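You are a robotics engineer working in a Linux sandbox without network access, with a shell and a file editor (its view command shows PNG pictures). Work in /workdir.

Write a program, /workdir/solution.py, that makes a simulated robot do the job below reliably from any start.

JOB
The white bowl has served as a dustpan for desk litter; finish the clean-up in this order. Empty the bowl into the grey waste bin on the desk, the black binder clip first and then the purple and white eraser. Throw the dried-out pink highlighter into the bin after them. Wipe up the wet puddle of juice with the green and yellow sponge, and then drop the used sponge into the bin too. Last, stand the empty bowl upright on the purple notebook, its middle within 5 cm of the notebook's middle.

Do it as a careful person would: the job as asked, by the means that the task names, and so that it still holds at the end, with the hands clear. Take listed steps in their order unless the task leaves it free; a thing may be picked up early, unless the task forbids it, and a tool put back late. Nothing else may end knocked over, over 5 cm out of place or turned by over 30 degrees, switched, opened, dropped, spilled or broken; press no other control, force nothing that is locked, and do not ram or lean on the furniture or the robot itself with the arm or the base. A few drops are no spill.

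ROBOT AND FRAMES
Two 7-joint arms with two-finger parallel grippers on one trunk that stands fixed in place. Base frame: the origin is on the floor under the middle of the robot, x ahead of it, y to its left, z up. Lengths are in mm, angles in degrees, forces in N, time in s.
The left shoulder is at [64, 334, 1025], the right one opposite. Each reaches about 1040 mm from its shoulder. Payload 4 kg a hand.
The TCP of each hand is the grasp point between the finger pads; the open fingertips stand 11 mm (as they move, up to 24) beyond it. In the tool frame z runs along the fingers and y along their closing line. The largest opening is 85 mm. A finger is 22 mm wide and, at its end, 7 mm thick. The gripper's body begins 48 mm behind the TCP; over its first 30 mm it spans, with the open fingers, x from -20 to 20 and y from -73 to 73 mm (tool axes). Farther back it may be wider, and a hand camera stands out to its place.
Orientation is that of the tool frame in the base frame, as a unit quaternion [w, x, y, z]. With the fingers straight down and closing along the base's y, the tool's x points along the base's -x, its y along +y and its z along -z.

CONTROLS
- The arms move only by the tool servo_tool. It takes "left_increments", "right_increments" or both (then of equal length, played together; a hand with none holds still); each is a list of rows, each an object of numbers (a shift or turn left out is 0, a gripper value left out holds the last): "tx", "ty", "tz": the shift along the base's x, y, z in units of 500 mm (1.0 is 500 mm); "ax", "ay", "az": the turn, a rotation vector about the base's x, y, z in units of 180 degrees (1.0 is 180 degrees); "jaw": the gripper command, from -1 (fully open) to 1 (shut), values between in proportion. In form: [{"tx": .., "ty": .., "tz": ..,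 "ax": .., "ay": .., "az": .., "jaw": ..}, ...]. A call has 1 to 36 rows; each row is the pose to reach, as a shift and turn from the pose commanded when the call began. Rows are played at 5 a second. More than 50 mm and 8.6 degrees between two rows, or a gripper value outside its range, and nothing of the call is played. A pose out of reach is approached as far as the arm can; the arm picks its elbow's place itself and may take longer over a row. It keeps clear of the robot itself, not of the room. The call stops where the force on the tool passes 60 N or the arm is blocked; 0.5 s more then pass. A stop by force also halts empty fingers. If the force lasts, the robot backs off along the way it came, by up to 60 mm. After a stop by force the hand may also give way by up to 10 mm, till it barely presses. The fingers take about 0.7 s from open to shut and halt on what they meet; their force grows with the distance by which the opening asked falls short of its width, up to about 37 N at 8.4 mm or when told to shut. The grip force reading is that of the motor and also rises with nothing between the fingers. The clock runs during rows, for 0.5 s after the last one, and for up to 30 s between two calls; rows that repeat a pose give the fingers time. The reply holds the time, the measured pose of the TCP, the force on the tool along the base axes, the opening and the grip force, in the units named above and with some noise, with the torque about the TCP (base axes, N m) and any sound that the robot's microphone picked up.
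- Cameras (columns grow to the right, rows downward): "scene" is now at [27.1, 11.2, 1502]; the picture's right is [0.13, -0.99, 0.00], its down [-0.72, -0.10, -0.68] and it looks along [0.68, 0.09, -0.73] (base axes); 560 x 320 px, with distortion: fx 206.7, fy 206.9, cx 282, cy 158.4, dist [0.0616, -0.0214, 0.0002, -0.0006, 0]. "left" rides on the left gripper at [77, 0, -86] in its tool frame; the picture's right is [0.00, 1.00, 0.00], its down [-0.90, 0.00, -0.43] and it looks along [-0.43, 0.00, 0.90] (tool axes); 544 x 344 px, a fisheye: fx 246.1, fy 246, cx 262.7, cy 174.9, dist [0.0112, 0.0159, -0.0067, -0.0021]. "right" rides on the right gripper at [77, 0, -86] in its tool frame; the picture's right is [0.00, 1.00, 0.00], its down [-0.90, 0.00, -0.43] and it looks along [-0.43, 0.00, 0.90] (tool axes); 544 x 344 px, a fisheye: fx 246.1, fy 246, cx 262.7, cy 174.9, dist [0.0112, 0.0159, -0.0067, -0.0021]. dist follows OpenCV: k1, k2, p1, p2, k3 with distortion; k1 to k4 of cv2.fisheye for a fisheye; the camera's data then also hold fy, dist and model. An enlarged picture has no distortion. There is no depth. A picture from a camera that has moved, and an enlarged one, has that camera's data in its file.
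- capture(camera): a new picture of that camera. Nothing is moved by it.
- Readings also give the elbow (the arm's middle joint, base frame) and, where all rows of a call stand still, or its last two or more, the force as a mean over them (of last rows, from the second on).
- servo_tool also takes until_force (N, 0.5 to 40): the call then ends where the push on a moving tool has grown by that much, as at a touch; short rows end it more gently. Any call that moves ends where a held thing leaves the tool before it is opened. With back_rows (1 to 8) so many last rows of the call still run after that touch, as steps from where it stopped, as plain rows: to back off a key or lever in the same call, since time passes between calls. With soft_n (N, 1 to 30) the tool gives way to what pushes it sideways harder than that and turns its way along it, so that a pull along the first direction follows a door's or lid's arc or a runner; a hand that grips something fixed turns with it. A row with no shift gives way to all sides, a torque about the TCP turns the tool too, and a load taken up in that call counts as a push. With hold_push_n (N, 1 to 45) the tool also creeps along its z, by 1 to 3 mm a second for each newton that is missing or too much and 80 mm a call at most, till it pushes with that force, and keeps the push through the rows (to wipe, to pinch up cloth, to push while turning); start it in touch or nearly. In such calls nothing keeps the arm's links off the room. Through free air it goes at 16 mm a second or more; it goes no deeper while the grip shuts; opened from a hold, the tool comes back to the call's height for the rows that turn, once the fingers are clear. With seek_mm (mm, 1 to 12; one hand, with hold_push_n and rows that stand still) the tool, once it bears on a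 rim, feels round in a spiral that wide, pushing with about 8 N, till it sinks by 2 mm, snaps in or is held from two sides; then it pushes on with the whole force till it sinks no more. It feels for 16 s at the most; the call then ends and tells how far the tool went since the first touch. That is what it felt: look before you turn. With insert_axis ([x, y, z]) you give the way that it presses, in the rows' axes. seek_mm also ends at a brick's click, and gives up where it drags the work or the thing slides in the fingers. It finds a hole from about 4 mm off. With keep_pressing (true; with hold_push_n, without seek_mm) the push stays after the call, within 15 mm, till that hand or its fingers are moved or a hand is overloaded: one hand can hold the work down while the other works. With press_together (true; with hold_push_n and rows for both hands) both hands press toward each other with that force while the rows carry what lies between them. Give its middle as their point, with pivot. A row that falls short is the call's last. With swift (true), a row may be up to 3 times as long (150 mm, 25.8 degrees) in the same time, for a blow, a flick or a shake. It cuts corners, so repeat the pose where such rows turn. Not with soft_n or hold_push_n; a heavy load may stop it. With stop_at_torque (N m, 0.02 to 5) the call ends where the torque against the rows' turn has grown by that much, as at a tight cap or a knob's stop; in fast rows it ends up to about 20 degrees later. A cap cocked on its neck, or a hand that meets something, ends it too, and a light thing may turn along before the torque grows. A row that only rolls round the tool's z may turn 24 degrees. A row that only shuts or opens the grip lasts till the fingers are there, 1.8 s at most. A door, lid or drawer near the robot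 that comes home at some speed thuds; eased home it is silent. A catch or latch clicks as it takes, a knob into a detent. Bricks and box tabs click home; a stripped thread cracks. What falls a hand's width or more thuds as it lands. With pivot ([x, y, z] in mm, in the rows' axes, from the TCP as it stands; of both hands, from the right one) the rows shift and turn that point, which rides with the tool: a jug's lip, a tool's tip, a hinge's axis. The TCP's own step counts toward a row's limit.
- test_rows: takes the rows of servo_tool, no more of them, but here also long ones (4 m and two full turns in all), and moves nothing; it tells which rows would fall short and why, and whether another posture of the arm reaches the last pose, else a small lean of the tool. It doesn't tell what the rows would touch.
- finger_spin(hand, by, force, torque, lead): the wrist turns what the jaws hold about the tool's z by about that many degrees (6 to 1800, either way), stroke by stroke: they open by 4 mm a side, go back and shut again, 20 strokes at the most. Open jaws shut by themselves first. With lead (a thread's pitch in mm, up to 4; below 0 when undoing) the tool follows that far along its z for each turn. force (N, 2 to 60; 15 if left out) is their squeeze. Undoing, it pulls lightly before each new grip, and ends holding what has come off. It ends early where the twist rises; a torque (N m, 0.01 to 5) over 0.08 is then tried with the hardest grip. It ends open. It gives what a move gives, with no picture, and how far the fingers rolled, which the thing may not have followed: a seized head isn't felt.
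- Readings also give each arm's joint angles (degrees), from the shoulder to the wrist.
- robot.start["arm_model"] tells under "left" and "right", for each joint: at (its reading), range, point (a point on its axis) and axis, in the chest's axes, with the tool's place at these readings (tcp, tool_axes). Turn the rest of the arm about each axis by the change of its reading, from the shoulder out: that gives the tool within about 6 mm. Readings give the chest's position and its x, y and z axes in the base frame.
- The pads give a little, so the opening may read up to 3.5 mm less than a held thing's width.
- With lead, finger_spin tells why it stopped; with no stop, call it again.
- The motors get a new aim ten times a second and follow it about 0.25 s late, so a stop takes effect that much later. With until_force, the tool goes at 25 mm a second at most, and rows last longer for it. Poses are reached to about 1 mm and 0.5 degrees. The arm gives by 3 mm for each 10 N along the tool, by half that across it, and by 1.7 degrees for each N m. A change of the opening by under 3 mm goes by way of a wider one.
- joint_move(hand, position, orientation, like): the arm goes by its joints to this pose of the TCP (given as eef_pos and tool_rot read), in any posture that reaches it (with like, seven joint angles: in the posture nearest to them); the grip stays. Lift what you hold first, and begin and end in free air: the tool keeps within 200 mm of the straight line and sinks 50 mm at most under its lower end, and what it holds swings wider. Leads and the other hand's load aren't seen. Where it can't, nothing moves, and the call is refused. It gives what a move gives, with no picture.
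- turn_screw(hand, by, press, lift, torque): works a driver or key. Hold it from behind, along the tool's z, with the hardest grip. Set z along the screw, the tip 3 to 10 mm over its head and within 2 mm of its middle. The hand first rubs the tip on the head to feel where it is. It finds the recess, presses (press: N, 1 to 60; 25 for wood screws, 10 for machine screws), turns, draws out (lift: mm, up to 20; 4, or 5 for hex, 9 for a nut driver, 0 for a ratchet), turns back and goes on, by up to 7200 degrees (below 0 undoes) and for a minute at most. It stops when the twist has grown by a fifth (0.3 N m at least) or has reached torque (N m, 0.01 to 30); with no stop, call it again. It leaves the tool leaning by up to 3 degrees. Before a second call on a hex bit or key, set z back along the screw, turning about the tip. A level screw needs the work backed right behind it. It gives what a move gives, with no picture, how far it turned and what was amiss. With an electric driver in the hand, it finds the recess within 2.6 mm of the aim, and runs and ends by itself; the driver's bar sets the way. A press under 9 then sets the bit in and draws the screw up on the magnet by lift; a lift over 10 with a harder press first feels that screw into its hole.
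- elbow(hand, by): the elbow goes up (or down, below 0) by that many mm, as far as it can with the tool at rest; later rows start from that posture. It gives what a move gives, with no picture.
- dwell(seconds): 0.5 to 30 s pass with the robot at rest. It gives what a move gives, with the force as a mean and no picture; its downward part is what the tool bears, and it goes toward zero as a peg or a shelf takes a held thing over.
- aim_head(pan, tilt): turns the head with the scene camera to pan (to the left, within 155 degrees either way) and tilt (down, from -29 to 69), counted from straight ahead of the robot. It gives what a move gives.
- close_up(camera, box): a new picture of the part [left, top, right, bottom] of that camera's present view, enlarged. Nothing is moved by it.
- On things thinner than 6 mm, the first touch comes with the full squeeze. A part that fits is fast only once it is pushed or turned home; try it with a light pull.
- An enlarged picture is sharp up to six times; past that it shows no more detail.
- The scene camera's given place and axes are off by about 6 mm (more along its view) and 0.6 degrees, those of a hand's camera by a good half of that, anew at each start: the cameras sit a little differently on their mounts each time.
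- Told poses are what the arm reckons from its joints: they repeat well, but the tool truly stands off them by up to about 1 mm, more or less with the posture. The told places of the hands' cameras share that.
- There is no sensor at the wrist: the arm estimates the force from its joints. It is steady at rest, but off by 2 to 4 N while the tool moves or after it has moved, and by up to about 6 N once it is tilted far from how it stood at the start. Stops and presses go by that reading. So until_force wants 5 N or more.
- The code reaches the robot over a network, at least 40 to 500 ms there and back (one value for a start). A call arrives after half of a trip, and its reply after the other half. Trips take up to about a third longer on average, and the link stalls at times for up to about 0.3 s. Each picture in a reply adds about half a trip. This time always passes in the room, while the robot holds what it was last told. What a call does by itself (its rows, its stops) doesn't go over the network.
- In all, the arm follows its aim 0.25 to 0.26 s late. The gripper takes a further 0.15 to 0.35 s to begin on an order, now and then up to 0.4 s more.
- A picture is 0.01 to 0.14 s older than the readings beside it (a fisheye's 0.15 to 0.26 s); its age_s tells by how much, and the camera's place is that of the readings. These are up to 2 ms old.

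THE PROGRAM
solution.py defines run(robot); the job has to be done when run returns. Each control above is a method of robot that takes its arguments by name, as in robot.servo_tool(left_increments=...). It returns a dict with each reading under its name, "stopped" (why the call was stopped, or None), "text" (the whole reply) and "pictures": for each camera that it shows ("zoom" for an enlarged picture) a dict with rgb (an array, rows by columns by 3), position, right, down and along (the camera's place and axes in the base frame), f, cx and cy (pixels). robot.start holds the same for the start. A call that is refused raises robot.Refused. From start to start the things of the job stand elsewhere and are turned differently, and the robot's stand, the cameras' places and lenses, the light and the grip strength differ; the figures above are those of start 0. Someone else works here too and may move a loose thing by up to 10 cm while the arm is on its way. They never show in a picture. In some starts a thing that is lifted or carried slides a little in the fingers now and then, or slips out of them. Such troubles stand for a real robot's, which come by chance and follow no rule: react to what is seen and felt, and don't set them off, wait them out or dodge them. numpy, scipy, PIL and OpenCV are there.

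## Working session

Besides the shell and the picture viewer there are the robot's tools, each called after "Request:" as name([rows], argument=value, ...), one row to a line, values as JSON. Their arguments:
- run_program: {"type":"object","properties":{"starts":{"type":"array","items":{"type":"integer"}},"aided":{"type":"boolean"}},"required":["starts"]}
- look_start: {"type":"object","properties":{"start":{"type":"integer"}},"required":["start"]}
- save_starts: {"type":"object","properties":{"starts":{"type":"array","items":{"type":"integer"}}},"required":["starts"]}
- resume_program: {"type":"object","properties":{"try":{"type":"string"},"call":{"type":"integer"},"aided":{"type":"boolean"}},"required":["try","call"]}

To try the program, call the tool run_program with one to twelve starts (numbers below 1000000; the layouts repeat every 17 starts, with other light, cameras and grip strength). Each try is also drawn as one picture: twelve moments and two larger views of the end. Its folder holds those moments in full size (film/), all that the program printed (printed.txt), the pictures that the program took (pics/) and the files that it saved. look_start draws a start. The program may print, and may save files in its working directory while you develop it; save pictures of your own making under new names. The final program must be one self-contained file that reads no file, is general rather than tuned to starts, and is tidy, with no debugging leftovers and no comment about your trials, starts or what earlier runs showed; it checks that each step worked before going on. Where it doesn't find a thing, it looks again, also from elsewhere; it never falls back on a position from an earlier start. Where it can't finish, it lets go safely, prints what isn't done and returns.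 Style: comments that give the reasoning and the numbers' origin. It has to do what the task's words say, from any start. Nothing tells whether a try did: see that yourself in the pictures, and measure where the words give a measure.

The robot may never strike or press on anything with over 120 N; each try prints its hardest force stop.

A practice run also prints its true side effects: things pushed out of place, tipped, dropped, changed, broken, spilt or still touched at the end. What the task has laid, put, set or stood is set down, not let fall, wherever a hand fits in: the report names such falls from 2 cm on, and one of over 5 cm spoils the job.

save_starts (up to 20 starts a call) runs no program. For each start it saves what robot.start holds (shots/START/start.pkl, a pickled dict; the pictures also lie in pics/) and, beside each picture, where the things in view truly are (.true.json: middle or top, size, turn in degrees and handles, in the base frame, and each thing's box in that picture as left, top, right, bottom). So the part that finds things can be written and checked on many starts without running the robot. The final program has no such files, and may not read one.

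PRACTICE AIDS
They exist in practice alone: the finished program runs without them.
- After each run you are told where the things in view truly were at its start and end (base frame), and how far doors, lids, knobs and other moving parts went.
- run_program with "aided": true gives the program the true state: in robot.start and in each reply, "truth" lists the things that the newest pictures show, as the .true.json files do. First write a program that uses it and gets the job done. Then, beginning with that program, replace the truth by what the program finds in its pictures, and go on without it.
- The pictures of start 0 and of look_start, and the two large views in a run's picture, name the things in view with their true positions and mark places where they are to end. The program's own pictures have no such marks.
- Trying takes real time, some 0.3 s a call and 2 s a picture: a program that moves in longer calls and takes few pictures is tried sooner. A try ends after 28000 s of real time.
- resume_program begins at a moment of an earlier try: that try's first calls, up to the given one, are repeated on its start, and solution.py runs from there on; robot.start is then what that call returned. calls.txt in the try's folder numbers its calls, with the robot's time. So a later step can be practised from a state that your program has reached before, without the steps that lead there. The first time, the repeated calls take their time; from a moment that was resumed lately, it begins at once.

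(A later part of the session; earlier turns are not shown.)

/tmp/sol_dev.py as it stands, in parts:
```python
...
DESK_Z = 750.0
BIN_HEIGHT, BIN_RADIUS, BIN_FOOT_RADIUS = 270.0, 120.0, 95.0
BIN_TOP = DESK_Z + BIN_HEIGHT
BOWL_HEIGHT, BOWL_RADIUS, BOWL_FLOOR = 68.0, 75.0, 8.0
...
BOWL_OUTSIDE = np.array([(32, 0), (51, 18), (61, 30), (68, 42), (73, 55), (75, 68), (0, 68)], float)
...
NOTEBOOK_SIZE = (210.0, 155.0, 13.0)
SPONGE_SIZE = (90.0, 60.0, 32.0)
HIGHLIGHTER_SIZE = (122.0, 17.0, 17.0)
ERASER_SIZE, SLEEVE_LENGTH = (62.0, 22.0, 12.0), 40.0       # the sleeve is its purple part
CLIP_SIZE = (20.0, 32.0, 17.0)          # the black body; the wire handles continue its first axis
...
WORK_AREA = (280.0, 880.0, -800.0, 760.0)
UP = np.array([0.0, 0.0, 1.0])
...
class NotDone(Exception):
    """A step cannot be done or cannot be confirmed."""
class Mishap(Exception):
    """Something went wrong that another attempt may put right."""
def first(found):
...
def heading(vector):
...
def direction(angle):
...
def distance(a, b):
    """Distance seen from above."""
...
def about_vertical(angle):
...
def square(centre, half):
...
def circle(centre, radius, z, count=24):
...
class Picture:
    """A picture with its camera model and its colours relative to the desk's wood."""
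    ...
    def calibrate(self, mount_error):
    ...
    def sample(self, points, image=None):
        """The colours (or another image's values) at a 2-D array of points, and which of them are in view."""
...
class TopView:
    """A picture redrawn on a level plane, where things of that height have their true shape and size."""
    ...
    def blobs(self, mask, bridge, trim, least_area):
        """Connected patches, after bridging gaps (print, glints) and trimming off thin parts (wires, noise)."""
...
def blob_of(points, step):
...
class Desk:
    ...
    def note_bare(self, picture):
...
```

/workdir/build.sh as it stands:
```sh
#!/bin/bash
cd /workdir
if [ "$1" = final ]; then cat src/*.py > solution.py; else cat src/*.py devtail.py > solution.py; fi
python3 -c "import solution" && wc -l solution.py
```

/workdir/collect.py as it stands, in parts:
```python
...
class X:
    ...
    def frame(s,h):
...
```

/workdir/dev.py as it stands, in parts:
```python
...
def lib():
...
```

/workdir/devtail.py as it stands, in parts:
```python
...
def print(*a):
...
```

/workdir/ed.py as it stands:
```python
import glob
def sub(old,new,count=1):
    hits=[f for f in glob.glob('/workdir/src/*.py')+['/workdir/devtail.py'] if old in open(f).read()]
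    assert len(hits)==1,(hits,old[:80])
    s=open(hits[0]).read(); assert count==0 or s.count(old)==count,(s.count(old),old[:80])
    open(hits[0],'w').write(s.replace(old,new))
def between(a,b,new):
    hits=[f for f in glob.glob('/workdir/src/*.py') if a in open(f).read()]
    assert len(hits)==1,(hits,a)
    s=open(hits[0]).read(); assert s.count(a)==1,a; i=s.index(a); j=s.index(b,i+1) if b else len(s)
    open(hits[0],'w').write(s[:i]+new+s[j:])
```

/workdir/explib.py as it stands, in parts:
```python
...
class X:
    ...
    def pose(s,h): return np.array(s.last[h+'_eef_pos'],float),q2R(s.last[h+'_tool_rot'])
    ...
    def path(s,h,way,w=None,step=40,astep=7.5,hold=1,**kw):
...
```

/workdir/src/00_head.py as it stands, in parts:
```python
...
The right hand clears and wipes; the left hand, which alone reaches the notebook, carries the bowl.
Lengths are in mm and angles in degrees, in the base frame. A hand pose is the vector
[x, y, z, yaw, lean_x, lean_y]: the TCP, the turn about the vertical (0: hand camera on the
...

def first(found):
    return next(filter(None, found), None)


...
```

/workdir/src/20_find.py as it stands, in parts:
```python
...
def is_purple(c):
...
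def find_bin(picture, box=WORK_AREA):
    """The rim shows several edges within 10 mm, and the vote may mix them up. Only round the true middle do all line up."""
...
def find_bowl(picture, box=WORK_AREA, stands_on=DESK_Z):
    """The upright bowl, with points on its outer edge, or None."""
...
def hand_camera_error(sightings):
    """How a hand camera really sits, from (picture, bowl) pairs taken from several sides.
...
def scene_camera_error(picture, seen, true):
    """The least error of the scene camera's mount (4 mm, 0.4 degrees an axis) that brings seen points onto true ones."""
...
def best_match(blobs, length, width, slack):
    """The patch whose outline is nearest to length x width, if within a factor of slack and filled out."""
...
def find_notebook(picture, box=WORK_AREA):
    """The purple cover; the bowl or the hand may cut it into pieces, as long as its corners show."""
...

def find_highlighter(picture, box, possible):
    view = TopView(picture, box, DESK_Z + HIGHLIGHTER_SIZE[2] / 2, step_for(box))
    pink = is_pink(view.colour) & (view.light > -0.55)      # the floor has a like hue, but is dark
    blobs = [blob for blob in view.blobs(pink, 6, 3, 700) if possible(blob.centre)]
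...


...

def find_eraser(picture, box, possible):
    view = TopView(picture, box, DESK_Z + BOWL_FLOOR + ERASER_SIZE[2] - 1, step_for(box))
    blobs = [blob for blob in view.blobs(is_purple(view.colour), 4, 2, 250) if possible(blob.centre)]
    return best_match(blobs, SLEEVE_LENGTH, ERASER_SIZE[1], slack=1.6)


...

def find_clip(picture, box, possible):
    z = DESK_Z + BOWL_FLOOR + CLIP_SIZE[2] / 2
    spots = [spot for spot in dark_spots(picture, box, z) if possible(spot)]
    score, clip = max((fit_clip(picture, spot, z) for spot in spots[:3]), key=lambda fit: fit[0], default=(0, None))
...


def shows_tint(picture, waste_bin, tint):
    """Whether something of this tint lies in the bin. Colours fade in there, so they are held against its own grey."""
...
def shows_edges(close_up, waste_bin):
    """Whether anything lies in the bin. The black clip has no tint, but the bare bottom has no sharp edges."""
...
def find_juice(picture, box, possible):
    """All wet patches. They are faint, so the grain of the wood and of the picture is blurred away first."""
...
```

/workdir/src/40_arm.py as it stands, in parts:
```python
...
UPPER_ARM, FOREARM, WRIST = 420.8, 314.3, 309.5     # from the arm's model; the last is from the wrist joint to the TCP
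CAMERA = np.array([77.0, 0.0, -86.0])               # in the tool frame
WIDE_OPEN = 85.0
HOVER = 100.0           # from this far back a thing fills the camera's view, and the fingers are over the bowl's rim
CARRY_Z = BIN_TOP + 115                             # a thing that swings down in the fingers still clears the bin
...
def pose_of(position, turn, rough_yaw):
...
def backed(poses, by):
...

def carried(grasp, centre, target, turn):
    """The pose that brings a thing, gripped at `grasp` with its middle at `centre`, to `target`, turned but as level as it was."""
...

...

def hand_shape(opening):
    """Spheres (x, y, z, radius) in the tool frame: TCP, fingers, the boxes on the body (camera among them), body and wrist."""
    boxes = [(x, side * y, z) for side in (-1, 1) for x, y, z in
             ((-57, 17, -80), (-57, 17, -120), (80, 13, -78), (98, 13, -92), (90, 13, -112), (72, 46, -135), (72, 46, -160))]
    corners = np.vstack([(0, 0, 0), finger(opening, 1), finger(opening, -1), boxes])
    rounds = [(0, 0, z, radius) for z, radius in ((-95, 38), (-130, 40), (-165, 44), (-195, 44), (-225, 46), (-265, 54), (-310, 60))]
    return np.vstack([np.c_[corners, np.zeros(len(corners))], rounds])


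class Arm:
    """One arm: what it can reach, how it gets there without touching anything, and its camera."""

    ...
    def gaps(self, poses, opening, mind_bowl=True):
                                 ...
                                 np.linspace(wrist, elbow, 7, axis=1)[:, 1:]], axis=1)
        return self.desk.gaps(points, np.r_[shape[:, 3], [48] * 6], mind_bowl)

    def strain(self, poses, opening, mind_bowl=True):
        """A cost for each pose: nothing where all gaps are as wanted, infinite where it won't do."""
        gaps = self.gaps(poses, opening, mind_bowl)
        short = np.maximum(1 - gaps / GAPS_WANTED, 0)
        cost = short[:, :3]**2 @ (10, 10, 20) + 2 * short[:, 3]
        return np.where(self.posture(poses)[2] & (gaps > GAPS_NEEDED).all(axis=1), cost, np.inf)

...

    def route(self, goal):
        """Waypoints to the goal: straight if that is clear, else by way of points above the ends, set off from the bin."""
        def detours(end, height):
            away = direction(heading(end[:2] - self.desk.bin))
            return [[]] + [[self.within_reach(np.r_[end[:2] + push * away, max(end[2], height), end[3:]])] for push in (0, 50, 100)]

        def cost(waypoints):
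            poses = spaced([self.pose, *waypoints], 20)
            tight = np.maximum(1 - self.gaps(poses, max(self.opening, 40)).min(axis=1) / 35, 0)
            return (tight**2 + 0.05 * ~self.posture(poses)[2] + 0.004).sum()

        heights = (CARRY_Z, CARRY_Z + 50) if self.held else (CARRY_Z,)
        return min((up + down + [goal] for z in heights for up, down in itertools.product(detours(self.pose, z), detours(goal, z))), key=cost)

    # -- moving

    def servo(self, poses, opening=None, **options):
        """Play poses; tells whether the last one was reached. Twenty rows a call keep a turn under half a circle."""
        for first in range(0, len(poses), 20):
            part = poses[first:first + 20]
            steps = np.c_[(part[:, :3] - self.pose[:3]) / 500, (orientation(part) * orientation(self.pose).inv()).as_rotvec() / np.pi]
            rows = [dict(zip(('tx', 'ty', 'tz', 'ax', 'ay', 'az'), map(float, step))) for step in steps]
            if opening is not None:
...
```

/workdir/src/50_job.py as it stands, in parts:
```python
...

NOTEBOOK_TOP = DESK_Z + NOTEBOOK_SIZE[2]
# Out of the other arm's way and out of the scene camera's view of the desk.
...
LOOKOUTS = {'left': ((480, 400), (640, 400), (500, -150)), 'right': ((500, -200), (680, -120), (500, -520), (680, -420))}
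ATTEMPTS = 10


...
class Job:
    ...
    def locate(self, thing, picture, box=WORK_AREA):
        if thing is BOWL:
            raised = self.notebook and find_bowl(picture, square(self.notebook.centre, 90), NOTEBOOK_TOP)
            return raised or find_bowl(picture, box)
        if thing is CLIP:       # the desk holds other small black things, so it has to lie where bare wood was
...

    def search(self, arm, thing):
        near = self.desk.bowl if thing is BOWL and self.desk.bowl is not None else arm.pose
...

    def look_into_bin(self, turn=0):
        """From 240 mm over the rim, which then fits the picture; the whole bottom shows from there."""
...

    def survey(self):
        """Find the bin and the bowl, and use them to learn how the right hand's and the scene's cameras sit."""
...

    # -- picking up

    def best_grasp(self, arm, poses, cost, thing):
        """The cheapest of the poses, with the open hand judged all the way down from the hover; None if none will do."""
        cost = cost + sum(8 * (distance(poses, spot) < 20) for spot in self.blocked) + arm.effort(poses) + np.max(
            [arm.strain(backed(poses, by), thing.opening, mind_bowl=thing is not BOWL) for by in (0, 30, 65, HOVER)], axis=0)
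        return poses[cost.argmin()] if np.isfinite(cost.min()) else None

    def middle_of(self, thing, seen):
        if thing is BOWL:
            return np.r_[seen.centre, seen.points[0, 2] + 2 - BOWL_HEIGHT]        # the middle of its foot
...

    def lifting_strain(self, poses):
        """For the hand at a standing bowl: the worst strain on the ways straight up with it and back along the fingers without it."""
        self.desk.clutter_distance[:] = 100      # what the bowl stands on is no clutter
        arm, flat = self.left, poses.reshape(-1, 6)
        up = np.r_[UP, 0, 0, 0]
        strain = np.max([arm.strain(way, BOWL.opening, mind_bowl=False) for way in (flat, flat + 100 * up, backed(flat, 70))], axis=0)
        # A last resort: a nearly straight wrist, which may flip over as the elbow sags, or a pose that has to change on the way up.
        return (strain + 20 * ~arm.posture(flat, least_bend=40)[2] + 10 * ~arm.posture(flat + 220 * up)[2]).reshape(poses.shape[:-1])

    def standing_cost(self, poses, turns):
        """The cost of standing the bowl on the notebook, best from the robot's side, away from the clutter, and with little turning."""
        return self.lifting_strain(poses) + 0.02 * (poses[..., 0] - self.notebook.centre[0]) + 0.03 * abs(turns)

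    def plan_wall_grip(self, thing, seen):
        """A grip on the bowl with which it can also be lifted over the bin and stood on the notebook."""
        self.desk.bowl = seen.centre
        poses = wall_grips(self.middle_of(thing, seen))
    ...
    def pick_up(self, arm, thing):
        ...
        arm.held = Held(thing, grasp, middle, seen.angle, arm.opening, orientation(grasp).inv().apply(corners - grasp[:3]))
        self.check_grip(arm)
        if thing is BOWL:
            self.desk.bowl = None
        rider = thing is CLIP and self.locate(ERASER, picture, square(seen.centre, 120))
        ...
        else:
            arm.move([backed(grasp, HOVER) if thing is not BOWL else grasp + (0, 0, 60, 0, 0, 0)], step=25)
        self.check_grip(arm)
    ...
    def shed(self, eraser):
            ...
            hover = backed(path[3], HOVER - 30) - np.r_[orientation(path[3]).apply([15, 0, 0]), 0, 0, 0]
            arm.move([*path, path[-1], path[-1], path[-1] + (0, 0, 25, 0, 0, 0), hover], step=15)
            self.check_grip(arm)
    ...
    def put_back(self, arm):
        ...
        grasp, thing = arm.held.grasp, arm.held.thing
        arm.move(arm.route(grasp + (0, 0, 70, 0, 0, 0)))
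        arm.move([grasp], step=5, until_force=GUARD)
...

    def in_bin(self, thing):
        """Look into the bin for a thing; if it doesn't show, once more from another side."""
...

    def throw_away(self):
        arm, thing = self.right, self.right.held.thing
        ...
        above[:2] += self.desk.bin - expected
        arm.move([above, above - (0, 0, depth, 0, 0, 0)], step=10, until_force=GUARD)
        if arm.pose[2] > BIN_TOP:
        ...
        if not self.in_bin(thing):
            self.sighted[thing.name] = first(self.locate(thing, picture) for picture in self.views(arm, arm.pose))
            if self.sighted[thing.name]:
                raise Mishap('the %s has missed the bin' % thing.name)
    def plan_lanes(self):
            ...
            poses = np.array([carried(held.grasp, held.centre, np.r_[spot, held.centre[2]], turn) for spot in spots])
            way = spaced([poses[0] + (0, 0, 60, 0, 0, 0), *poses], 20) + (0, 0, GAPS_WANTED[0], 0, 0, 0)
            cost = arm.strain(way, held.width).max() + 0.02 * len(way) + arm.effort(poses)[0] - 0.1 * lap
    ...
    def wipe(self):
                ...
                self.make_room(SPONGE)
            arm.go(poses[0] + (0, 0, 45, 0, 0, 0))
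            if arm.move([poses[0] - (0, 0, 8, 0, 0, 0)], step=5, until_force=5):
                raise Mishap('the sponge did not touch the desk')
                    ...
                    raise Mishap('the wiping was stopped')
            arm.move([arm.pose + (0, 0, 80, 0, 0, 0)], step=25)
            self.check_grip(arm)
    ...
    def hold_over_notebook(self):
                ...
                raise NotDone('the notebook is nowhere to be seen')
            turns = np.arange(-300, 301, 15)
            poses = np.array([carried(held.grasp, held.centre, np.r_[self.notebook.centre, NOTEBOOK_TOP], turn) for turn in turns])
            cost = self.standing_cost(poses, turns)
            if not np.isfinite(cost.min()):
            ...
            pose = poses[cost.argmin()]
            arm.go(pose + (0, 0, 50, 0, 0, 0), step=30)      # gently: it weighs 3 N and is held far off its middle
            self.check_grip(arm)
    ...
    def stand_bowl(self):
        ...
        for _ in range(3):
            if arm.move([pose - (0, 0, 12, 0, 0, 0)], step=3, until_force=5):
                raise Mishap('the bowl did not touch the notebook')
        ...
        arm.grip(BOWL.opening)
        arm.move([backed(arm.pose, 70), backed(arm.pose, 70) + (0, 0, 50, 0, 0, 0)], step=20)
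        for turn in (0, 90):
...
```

```bash
cd /workdir; python3 pm.py runs/037_start391 3 0.9 50 51 58; cat > t33.py <<'EOF'
import glob,pickle,cv2,numpy as np,sys
from dev import lib
m=lib()
for d in sorted(glob.glob('runs/03[347]_*')):
    P=pickle.load(open(d+'/pics.pkl','rb'))
    for i,p in enumerate(P):
        if p[2].startswith('picture<look_at<stand_bowl'):
            pic=m.Picture(p[3]); st=p[4]
            v=m.TopView(pic,m.WORK_AREA,m.NOTEBOOK_TOP,2.0)
            pcs=v.blobs(m.is_purple(v.colour),12,4,500)
            nb=m.find_notebook(pic)
            print(d[5:],i,nb and ('%.0f %.0f %.0fx%.0f'%(*nb.centre,nb.length,nb.width)),['%.0fx%.0f a%.0f'%(b.length,b.width,b.area) for b in pcs])
EOF
python3 t33.py
```

```text
033_start327 50 526 409 215x152 ['74x41 a1720', '38x21 a532', '150x59 a4168']
033_start340 50 546 413 211x149 ['80x38 a1552', '149x48 a3432', '66x30 a1164']
033_start343 49 459 470 209x147 ['47x25 a696', '148x53 a4068', '74x38 a1524']
033_start346 50 577 413 205x144 ['145x48 a3452', '145x43 a2816']
033_start347 52 564 366 210x148 ['147x45 a3640', '74x32 a1236', '66x36 a1256']
033_start349 51 475 457 209x148 ['148x62 a5516', '48x27 a784']
033_start350 57 578 400 211x150 ['67x34 a1256', '64x29 a1036', '149x45 a3748']
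033_start352 49 603 411 210x148 ['148x42 a3012', '148x46 a3608']
033_start353 50 585 479 210x150 ['150x53 a4452', '47x26 a764', '63x31 a1128']
033_start354 49 638 463 213x150 ['148x52 a4268', '48x24 a768', '85x43 a1820']
033_start355 46 546 448 211x150 ['154x52 a3152', '150x54 a3860']
033_start356 50 534 426 206x147 ['146x45 a2992', '146x47 a3240']
034_start327 53 526 407 217x150 ['62x35 a1228', '150x68 a5728']
034_start357 52 545 419 212x150 ['42x23 a612', '151x58 a5196', '38x24 a572']
034_start358 47 545 472 211x149 ['40x23 a576', '150x55 a4920', '50x29 a892']
034_start359 52 511 405 210x150 ['150x49 a3812', '149x39 a3048']
034_start360 49 459 465 213x150 ['150x57 a5136', '48x27 a788']
034_start362 49 481 409 211x146 ['77x41 a1712', '147x66 a4860']
034_start363 46 577 414 208x148 ['148x59 a4696', '40x21 a552', '60x31 a1080']
034_start367 49 571 401 210x149 ['57x24 a776', '83x41 a1680', '147x48 a3464']
034_start368 49 641 519 207x146 ['147x50 a3428', '151x56 a3440']
034_start370 50 588 477 213x151 ['152x44 a3488', '151x42 a3212']
034_start371 48 635 467 213x151 ['151x57 a4704', '63x33 a1156', '53x28 a908']
037_start385 50 639 518 209x148 ['63x29 a940', '149x56 a4508', '56x30 a888']
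037_start386 50 606 411 212x148 ['149x64 a3788', '154x57 a3424']
037_start387 51 581 477 211x149 ['149x48 a4008', '66x32 a1192', '72x31 a1212']
037_start388 49 631 470 210x148 ['150x68 a4672', '83x45 a1768', '44x24 a644']
037_start389 48 549 454 211x148 ['148x66 a5076', '65x36 a1296']
037_start390 47 529 425 209x150 ['150x42 a3284', '78x36 a1532', '79x34 a1320']
037_start391 50 None ['146x68 a6020']
037_start391 51 None ['146x60 a5268']
037_start391 58 548 414 206x146 ['58x32 a1056', '152x67 a5028']
037_start392 54 542 471 210x149 ['55x29 a924', '70x36 a1328', '149x47 a3620']
037_start393 50 513 405 209x149 ['46x22 a636', '79x44 a1812', '150x56 a4236']
037_start394 50 463 466 210x148 ['42x23 a604', '148x54 a4436', '56x32 a1072']
037_start395 51 527 409 214x148 ['57x32 a1076', '148x58 a5140']
037_start396 50 483 414 209x145 ['84x64 a2460', '53x18 a600', '146x71 a4296']
```

View /workdir/view/a.png

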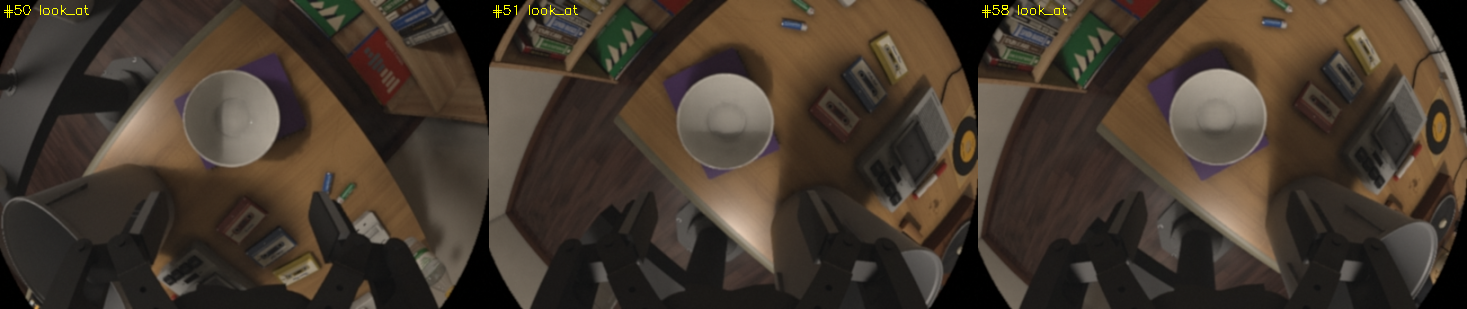

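```bash
cd /workdir; cat > t34.py <<'EOF'
import glob,pickle,cv2,numpy as np,sys,collections
from dev import lib
m=lib()
def nb(picture,trim,least):
    view = m.TopView(picture, m.WORK_AREA, m.NOTEBOOK_TOP, 2.0)
    pieces = view.blobs(m.is_purple(view.colour), 12, trim, least)
    if not pieces: return None
    largest = max(pieces, key=lambda piece: piece.area)
    whole = m.blob_of(np.vstack([p.points for p in pieces if m.distance(p.centre, largest.centre) < 220]), view.step)
    fits = np.allclose((whole.length, whole.width), m.NOTEBOOK_SIZE[:2], rtol=0.12)
    return whole if fits else m.best_match(pieces, *m.NOTEBOOK_SIZE[:2], slack=1.12)
C=collections.Counter()
for d in sorted(glob.glob('runs/03[347]_*')):
    P=pickle.load(open(d+'/pics.pkl','rb'))
    for i,p in enumerate(P):
        if 'stand_bowl' in p[2] or (p[1]=='scene' and p[2].startswith('scene<survey')):
            pic=m.Picture(p[3])
            r=[nb(pic,4,500),nb(pic,4,100),nb(pic,2,100)]
            kind=p[1]+' '+p[2].split('<')[1]
            C[kind,tuple(x is not None for x in r)]+=1
            ok=[x for x in r if x is not None]
            if len(ok)>1 and max(m.distance(ok[0].centre,x.centre) for x in ok)>5 or 0<len(ok)<3:
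                print(d[5:],i,kind,[x and '%.0f %.0f %.0fx%.0f'%(*x.centre,x.length,x.width) for x in r])
for k in sorted(C): print(k,C[k])
EOF
python3 t34.py
```

```text
033_start343 48 left hold_over_notebook [None, None, '480 475 204x140']
033_start346 50 left look_at ['577 413 205x144', '577 413 205x144', None]
033_start350 53 scene watch [None, None, '579 380 212x137']
033_start350 56 left hold_over_notebook [None, None, '567 402 198x151']
033_start352 48 left hold_over_notebook [None, '601 406 206x148', '601 406 206x148']
033_start353 50 left look_at ['585 479 210x150', '585 479 210x150', None]
033_start356 49 left hold_over_notebook [None, None, '531 420 199x143']
034_start327 52 left hold_over_notebook [None, '525 409 212x149', '526 409 212x150']
037_start386 49 left hold_over_notebook [None, None, '613 397 187x149']
037_start391 50 left look_at [None, '548 414 207x146', '548 414 207x146']
037_start391 51 left look_at [None, '548 413 208x146', '548 413 208x146']
037_start392 54 left look_at ['542 471 210x149', '542 471 210x149', None]
037_start395 50 left hold_over_notebook [None, '524 411 206x145', '525 410 206x146']
('left hold_over_notebook', (False, False, False)) 31
('left hold_over_notebook', (False, False, True)) 4
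('left hold_over_notebook', (False, True, True)) 3
('left hold_over_notebook', (True, True, True)) 13
('left look_at', (False, True, True)) 2
('left look_at', (True, True, False)) 3
('left look_at', (True, True, True)) 32
('scene survey', (True, True, True)) 36
('scene watch', (False, False, False)) 10
('scene watch', (False, False, True)) 1
('scene watch', (True, True, True)) 63
```

```bash
cd /workdir; cp -r src src_bak_037; PYTHONPATH=. python3 -c "
from ed import *
sub('view.blobs(is_purple(view.colour), 12, 4, 500)','view.blobs(is_purple(view.colour), 12, 4, 100)')
"; awk 'length>120{print FILENAME":"FNR":"$0}' src/*.py | sed 's/^src\///'; python3 -m pyflakes --version 2>&1 | head -1; python3 -m pycodestyle --version 2>&1 | head -1
```

```text
10_picture.py:7:    return data['position'] + axes @ mount_error[:3], axes @ Rotation.from_rotvec(mount_error[3:], degrees=True).as_matrix()
10_picture.py:21:    counts, reds, yellows = np.histogram2d(*pixels[:, :2].T, bins=(50, 30), range=((0.05, 0.55), (0.18, 0.78)), weights=weights)
20_find.py:86:    """The rim shows several edges within 10 mm, and the vote may mix them up. Only round the true middle do all line up."""
20_find.py:114:    fit = optimize.least_squares(lambda c: distance(points, c) - c[2], [*centre, BOWL_RADIUS], loss='cauchy', f_scale=0.5)
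20_find.py:138:    """The least error of the scene camera's mount (4 mm, 0.4 degrees an axis) that brings seen points onto true ones."""
20_find.py:196:    """The brightness without the clip's glints, which can be as white as the bowl, and without the eraser's dark sleeve."""
30_desk.py:44:        self.clutter_distance = self.CELL * (ndimage.distance_transform_edt(~clutter) - ndimage.distance_transform_edt(clutter))
30_desk.py:53:        """Whether something seen at this point lies in the bowl or on the desk, rather than in the clutter or on the floor."""
30_desk.py:59:        The first sphere of a set is at the TCP. If it is over the bowl or the bin, their hollows count, not their outsides.
40_arm.py:40:    """The pose that brings a thing, gripped at `grasp` with its middle at `centre`, to `target`, turned but as level as it was."""
40_arm.py:49:        count = int(max(np.linalg.norm(b[:3] - a[:3]) / step, (abs(b[3] - a[3]) + np.linalg.norm(b[4:] - a[4:])) / 8)) + 1
40_arm.py:63:                        (11, pad + 14, tip - 34), (14, pad + 32, tip - 48), (17, (pad + 32 + link) / 2, (tip - 113) / 2),
40_arm.py:69:    """Spheres (x, y, z, radius) in the tool frame: TCP, fingers, the boxes on the body (camera among them), body and wrist."""
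40_arm.py:71:             ((-57, 17, -80), (-57, 17, -120), (80, 13, -78), (98, 13, -92), (90, 13, -112), (72, 46, -135), (72, 46, -160))]
40_arm.py:73:    rounds = [(0, 0, z, radius) for z, radius in ((-95, 38), (-130, 40), (-165, 44), (-195, 44), (-225, 46), (-265, 54), (-310, 60))]
40_arm.py:92:        self.pose = pose_of(position, Rotation.from_quat([x, y, z, w]), heading(position - self.shoulder) + self.side * (180 - self.joints[6]))
40_arm.py:109:        return wrist, elbow, (abs(stretch[..., 0] - 505) < 205) & (bend > least_bend) & (bend < 108) & (abs(twist) < 152)
40_arm.py:140:        changes = sorted(itertools.product(range(-15, 50, 5), range(-60, 61, 15)), key=lambda c: abs(c[0]) + abs(c[1]) / 3)
40_arm.py:145:        """Waypoints to the goal: straight if that is clear, else by way of points above the ends, set off from the bin."""
40_arm.py:148:            return [[]] + [[self.within_reach(np.r_[end[:2] + push * away, max(end[2], height), end[3:]])] for push in (0, 50, 100)]
40_arm.py:156:        return min((up + down + [goal] for z in heights for up, down in itertools.product(detours(self.pose, z), detours(goal, z))), key=cost)
40_arm.py:164:            steps = np.c_[(part[:, :3] - self.pose[:3]) / 500, (orientation(part) * orientation(self.pose).inv()).as_rotvec() / np.pi]
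40_arm.py:184:        """With the second joint bent backwards, the servo turns the first one into its stop instead of straightening out."""
40_arm.py:188:                self.read(self.robot.joint_move(hand=self.name, position=self.pose[:3].tolist(), orientation=[w, x, y, z],
40_arm.py:234:        cost = self.strain(poses, WIDE_OPEN) + 10 * np.hypot(sight[:, 0], sight[:, 1]) + 0.02 * abs(abs(poses[:, 3] - self.pose[3]) - turn)
50_job.py:4:# All litter is gripped across its second size. tint: how its (red, yellow) differ from grey, and from the litter that is
50_job.py:11:HIGHLIGHTER = Thing('highlighter', HIGHLIGHTER_SIZE, find_highlighter, (1, 0.6), 32, 0, range(-48, 49, 12), (3, 4.5, 6, 7.5))
50_job.py:14:# What a hand holds: its pose, the thing's middle and heading, and the opening, all at the grip; corners in the tool frame.
50_job.py:21:LOOKOUTS = {'left': ((480, 400), (640, 400), (500, -150)), 'right': ((500, -200), (680, -120), (500, -520), (680, -420))}
50_job.py:91:        seen = self.sighted.pop(thing.name, None) or first(self.locate(thing, picture) for picture in self.views(arm, near))
50_job.py:148:                 ((find_bin(scene), BIN_TOP - 2, self.desk.bin), (find_bowl(scene), DESK_Z + BOWL_HEIGHT - 2, self.desk.bowl))
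50_job.py:157:        patches = [patch for picture in pictures for patch in find_juice(picture, WORK_AREA, self.desk.holds) if patch.area > 1000]
50_job.py:163:        """The cheapest of the poses, with the open hand judged all the way down from the hover; None if none will do."""
50_job.py:165:            [arm.strain(backed(poses, by), thing.opening, mind_bowl=thing is not BOWL) for by in (0, 30, 65, HOVER)], axis=0)
50_job.py:184:        """For the hand at a standing bowl: the worst strain on the ways straight up with it and back along the fingers without it."""
50_job.py:188:        strain = np.max([arm.strain(way, BOWL.opening, mind_bowl=False) for way in (flat, flat + 100 * up, backed(flat, 70))], axis=0)
50_job.py:189:        # A last resort: a nearly straight wrist, which may flip over as the elbow sags, or a pose that has to change on the way up.
50_job.py:190:        return (strain + 20 * ~arm.posture(flat, least_bend=40)[2] + 10 * ~arm.posture(flat + 220 * up)[2]).reshape(poses.shape[:-1])
50_job.py:193:        """The cost of standing the bowl on the notebook, best from the robot's side, away from the clutter, and with little turning."""
50_job.py:208:        """Hover over a thing until it is seen to be where it was expected; returns that sighting, its picture and the grasp."""
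50_job.py:248:            corners = np.vstack([circle(middle, radius, middle[2] + height, 12) for radius, height in BOWL_OUTSIDE[[0, 2, 5]]])
50_job.py:250:            corners = middle + about_vertical(seen.angle).apply(np.array(list(itertools.product((-1, 0, 1), (-1, 1), (-1, 1)))) * thing.size / 2)
50_job.py:251:        arm.held = Held(thing, grasp, middle, seen.angle, arm.opening, orientation(grasp).inv().apply(corners - grasp[:3]))
50_job.py:275:        """Lift clip and eraser 30 mm, turn them inside the bowl, then lean by 44 degrees towards the handles or across them.
50_job.py:288:        homeward = np.array(paths)[:, -1, 4:] @ direction(heading(self.right.shoulder - pivot))     # this winds the wrist up
50_job.py:322:            return any(shows_edges(self.right.close_up(picture, circle(self.desk.bin, BIN_FOOT_RADIUS, DESK_Z)), self.desk.bin)
50_job.py:327:        """A pose over the bin, and how far the hand can go down from it: a long fall may jolt the light bin out of place.
50_job.py:332:        choices = np.array([(shift, yaw, *lean) for shift in range(-40, 41, 10) for yaw in arm.pose[3] + np.arange(-60, 61, 30)
50_job.py:396:        colours, seen = picture.sample(np.c_[self.wet, np.full(len(self.wet), DESK_Z)][None], cv2.GaussianBlur(picture.colour, (0, 0), 1.5))
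50_job.py:435:            self.notebook = seen or self.notebook or first(map(find_notebook, self.views(arm, np.array(LOOKOUTS['left'][0]))))
50_job.py:439:            poses = np.array([carried(held.grasp, held.centre, np.r_[self.notebook.centre, NOTEBOOK_TOP], turn) for turn in turns])
50_job.py:451:        # The bowl droops in the fingers and so lands up to 15 mm early; a stop above that may be noise and is tried again.
python3.13: No module named pyflakes
python3.13: No module named pycodestyle
```

```bash
cd /workdir; cat > /tmp/e3.py <<'EOF'
from ed import *
# ---- head
sub('''Lengths are in mm and angles in degrees, in the base frame. A hand pose is the vector''',
'''Each thing is measured again from just above it before it is gripped, and each step is checked in a
picture before the next begins. After a miss, a slip or a moved thing, the step starts over with a search.

Lengths are in mm and angles in degrees, in the base frame. A hand pose is the vector''')
sub('''def first(found):
''','''def first(found):
    """The first find of a lazy search, so that no further picture is taken after it; or None."""
''')
# ---- picture
sub('''    return data['position'] + axes @ mount_error[:3], axes @ Rotation.from_rotvec(mount_error[3:], degrees=True).as_matrix()''',
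'''    turn = Rotation.from_rotvec(mount_error[3:], degrees=True).as_matrix()
    return data['position'] + axes @ mount_error[:3], axes @ turn''')
sub('''    counts, reds, yellows = np.histogram2d(*pixels[:, :2].T, bins=(50, 30), range=((0.05, 0.55), (0.18, 0.78)), weights=weights)''',
'''    counts, reds, yellows = np.histogram2d(*pixels[:, :2].T, bins=(50, 30), range=((0.05, 0.55), (0.18, 0.78)),
                                           weights=weights)''')
# ---- find
sub('''    """The rim shows several edges within 10 mm, and the vote may mix them up. Only round the true middle do all line up."""
''','''    """The bin, or None.

    Its rim shows several edges within 10 mm, and the vote may mix them up. Only round the true middle do all line up.
    """
''')
sub('''    fit = optimize.least_squares(lambda c: distance(points, c) - c[2], [*centre, BOWL_RADIUS], loss='cauchy', f_scale=0.5)''',
'''    fit = optimize.least_squares(lambda c: distance(points, c) - c[2], [*centre, BOWL_RADIUS],
                                 loss='cauchy', f_scale=0.5)''')
sub('''    """The least error of the scene camera's mount (4 mm, 0.4 degrees an axis) that brings seen points onto true ones."""''',
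'''    """The least error of the scene camera's mount (4 mm, 0.4 degrees an axis) that puts seen points on true ones."""''')
sub('''    """The brightness without the clip's glints, which can be as white as the bowl, and without the eraser's dark sleeve."""''',
'''    """The brightness without the clip's glints, which can be as white as the bowl, and the eraser's dark sleeve."""''')
sub('''def find_eraser(picture, box, possible):
''','''def find_eraser(picture, box, possible):
    """Its purple sleeve, at the height of the bowl's floor; the white ends do not show against the bowl."""
''')
sub('''def find_highlighter(picture, box, possible):
''','''def find_highlighter(picture, box, possible):
    """The pink barrel. Here and below, `possible` tells of a spot whether the thing could lie there."""
''')
sub('''def find_clip(picture, box, possible):
''','''def find_clip(picture, box, possible):
    """The black body, at the height of the bowl's floor."""
''')
# ---- desk
sub('''        self.clutter_distance = self.CELL * (ndimage.distance_transform_edt(~clutter) - ndimage.distance_transform_edt(clutter))''',
'''        outside, inside = ndimage.distance_transform_edt(~clutter), ndimage.distance_transform_edt(clutter)
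        self.clutter_distance = self.CELL * (outside - inside)''')
sub('''        """Whether something seen at this point lies in the bowl or on the desk, rather than in the clutter or on the floor."""''',
'''        """Whether something seen at this point lies in the bowl or on the desk, not in the clutter or on the floor."""''')
sub('''        The first sphere of a set is at the TCP. If it is over the bowl or the bin, their hollows count, not their outsides.''',
'''        The first sphere of a set is at the TCP. If that is over the bowl or the bin, the hollow counts instead.''')
# ---- arm
sub('''    """The pose that brings a thing, gripped at `grasp` with its middle at `centre`, to `target`, turned but as level as it was."""''',
'''    """The pose that brings a thing's middle from `centre` (at the grasp) to `target`, turned but no more tilted."""''')
sub('''        count = int(max(np.linalg.norm(b[:3] - a[:3]) / step, (abs(b[3] - a[3]) + np.linalg.norm(b[4:] - a[4:])) / 8)) + 1
''','''        shift, turn = np.linalg.norm(b[:3] - a[:3]), abs(b[3] - a[3]) + np.linalg.norm(b[4:] - a[4:])
        count = int(max(shift / step, turn / 8)) + 1
''')
sub('''                        (11, pad + 14, tip - 34), (14, pad + 32, tip - 48), (17, (pad + 32 + link) / 2, (tip - 113) / 2),
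                        (20, link, -65), (20, link, -85)])''',
'''                        (11, pad + 14, tip - 34), (14, pad + 32, tip - 48),
                        (17, (pad + 32 + link) / 2, (tip - 113) / 2), (20, link, -65), (20, link, -85)])''')
between('''def hand_shape(opening):''','''class Arm:''','''def hand_shape(opening):
    """Spheres (x, y, z, radius) in the tool frame: the TCP, then points and balls that cover the hand's outline."""
    plug = [(-57, 17, -80), (-57, 17, -120)]
    camera = [(80, 13, -78), (98, 13, -92), (90, 13, -112), (72, 46, -135), (72, 46, -160)]
    body = [(-95, 38), (-130, 40), (-165, 44), (-195, 44), (-225, 46), (-265, 54), (-310, 60)]      # (z, radius)
    boxes = [(x, side * y, z) for side in (-1, 1) for x, y, z in plug + camera]
    corners = np.vstack([(0, 0, 0), finger(opening, 1), finger(opening, -1), boxes])
    return np.vstack([np.c_[corners, np.zeros(len(corners))], np.c_[np.zeros((len(body), 2)), body]])


''')
sub("    plug = [(-57, 17, -80), (-57, 17, -120)]\n    camera =","    back_box = [(-57, 17, -80), (-57, 17, -120)]\n    camera =")
sub("in plug + camera]","in back_box + camera]")
sub('''        self.pose = pose_of(position, Rotation.from_quat([x, y, z, w]), heading(position - self.shoulder) + self.side * (180 - self.joints[6]))
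''','''        rough_yaw = heading(position - self.shoulder) + self.side * (180 - self.joints[6])
        self.pose = pose_of(position, Rotation.from_quat([x, y, z, w]), rough_yaw)
''')
sub('''        return wrist, elbow, (abs(stretch[..., 0] - 505) < 205) & (bend > least_bend) & (bend < 108) & (abs(twist) < 152)''',
'''        allowed = (abs(stretch[..., 0] - 505) < 205) & (bend > least_bend) & (bend < 108) & (abs(twist) < 152)
        return wrist, elbow, allowed''')
sub('''        return self.desk.gaps(points, np.r_[shape[:, 3], [48] * 6], mind_bowl)''',
'''        return self.desk.gaps(points, np.r_[shape[:, 3], [FOREARM_RADIUS] * 6], mind_bowl)''')
sub('''CAMERA = np.array([77.0, 0.0, -86.0])''','''FOREARM_RADIUS = 48.0
CAMERA = np.array([77.0, 0.0, -86.0])''')
sub('''        """A cost for each pose: nothing where all gaps are as wanted, infinite where it won't do."""
''','''        """A cost for each pose: nothing where all gaps are as wanted, infinite where it won't do.

        This sets the scale for all costs: a gap to the bowl of half what is wanted costs as much as 16 degrees of lean.
        """
''')
sub('''        changes = sorted(itertools.product(range(-15, 50, 5), range(-60, 61, 15)), key=lambda c: abs(c[0]) + abs(c[1]) / 3)
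''','''        changes = sorted(itertools.product(range(-15, 50, 5), range(-60, 61, 15)),
                         key=lambda change: abs(change[0]) + abs(change[1]) / 3)
''')
between('''    def route(self, goal):''','''    # -- moving''','''    def route(self, goal):
        """Waypoints to the goal: straight if that is clear, else by points above the ends, set off from the bin."""
        def detours(end, height):
            away = direction(heading(end[:2] - self.desk.bin))
            above = [np.r_[end[:2] + push * away, max(end[2], height), end[3:]] for push in (0, 50, 100)]
            return [[]] + [[self.within_reach(pose)] for pose in above]

        def cost(waypoints):
            """Gaps under 35 mm count most, since the servo cuts corners; then the reach, and last the length."""
            poses = spaced([self.pose, *waypoints], 20)
            tight = np.maximum(1 - self.gaps(poses, max(self.opening, 40)).min(axis=1) / 35, 0)
            return (tight**2 + 0.05 * ~self.posture(poses)[2] + 0.004).sum()

        heights = (CARRY_Z, CARRY_Z + 50) if self.held else (CARRY_Z,)
        return min((up + down + [goal] for z in heights
                    for up, down in itertools.product(detours(self.pose, z), detours(goal, z))), key=cost)

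''')
sub('''        for first in range(0, len(poses), 20):
            part = poses[first:first + 20]
            steps = np.c_[(part[:, :3] - self.pose[:3]) / 500, (orientation(part) * orientation(self.pose).inv()).as_rotvec() / np.pi]
''','''        for begin in range(0, len(poses), 20):
            part = poses[begin:begin + 20]
            turns = (orientation(part) * orientation(self.pose).inv()).as_rotvec(degrees=True)
            steps = np.c_[(part[:, :3] - self.pose[:3]) / 500, turns / 180]
''')
sub('''        """With the second joint bent backwards, the servo turns the first one into its stop instead of straightening out."""''',
'''        """With the second joint bent backwards, the servo would turn the first one into its stop."""''')
sub('''                self.read(self.robot.joint_move(hand=self.name, position=self.pose[:3].tolist(), orientation=[w, x, y, z],
                                                like=[0, 10, 0, *self.joints[3:]]))''',
'''                self.read(self.robot.joint_move(hand=self.name, position=self.pose[:3].tolist(),
                                                orientation=[w, x, y, z], like=[0, 10, 0, *self.joints[3:]]))''')
sub('''        cost = self.strain(poses, WIDE_OPEN) + 10 * np.hypot(sight[:, 0], sight[:, 1]) + 0.02 * abs(abs(poses[:, 3] - self.pose[3]) - turn)
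''','''        off_vertical, off_turn = np.hypot(sight[:, 0], sight[:, 1]), abs(abs(poses[:, 3] - self.pose[3]) - turn)
        cost = self.strain(poses, WIDE_OPEN) + 10 * off_vertical + 0.02 * off_turn
''')
# ---- job
between('''# All litter is gripped across''','''NOTEBOOK_TOP =''','''# All litter is gripped across its second size.
#   tint:    how its (red, yellow) differ from grey, and from the litter that is in the bin before it
#   opening: of the fingers on the way down
#   squeeze: what they are then told; 17 mm short of its width, the sponge gets about 6 N
#   slides:  places along it that may be gripped
#   tips:    heights of the fingertips over what it lies on, the best first; the sponge's are high, so that they
#            don't scrape the desk in wiping
Thing = namedtuple('Thing', 'name size find tint opening squeeze slides tips')
CLIP = Thing('binder clip', CLIP_SIZE, find_clip, None, 41, 0, (0,), np.arange(3, 14, 1.5))
ERASER = Thing('eraser', ERASER_SIZE, find_eraser, (0, -1), 38, 0, (-8, 0, 8), np.arange(2.5, 17, 1.5))
HIGHLIGHTER = Thing('highlighter', HIGHLIGHTER_SIZE, find_highlighter, (1, 0.6), 32, 0, range(-48, 49, 12),
                    (3, 4.5, 6, 7.5))
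SPONGE = Thing('sponge', SPONGE_SIZE, find_sponge, (-0.7, 0.7), 82, 43, (-22, 0, 22), (12, 15))
BOWL = Thing('bowl', None, None, None, 36, 0, None, None)
# What a hand holds: the hand's pose, the thing's middle and heading, and the opening, all as they were at the grip,
# and the thing's corners in the tool frame.
Held = namedtuple('Held', 'thing grasp centre angle width corners')

''')
sub('''LOOKOUTS = {'left': ((480, 400), (640, 400), (500, -150)), 'right': ((500, -200), (680, -120), (500, -520), (680, -420))}''',
'''LOOKOUTS = {'left': np.array([(480, 400), (640, 400), (500, -150)]),
            'right': np.array([(500, -200), (680, -120), (500, -520), (680, -420)])}''')
sub('''ATTEMPTS = 10
''','''ATTEMPTS = 10           # for each step


def raised(poses, by):
    return poses + np.r_[UP * by, 0, 0, 0]


def corners_of(thing, middle, angle):
    """Points on a thing's outline; the bowl's middle is that of its foot."""
    if thing is BOWL:
        return np.vstack([circle(middle, radius, middle[2] + height, 12) for radius, height in BOWL_OUTSIDE[[0, 2, 5]]])
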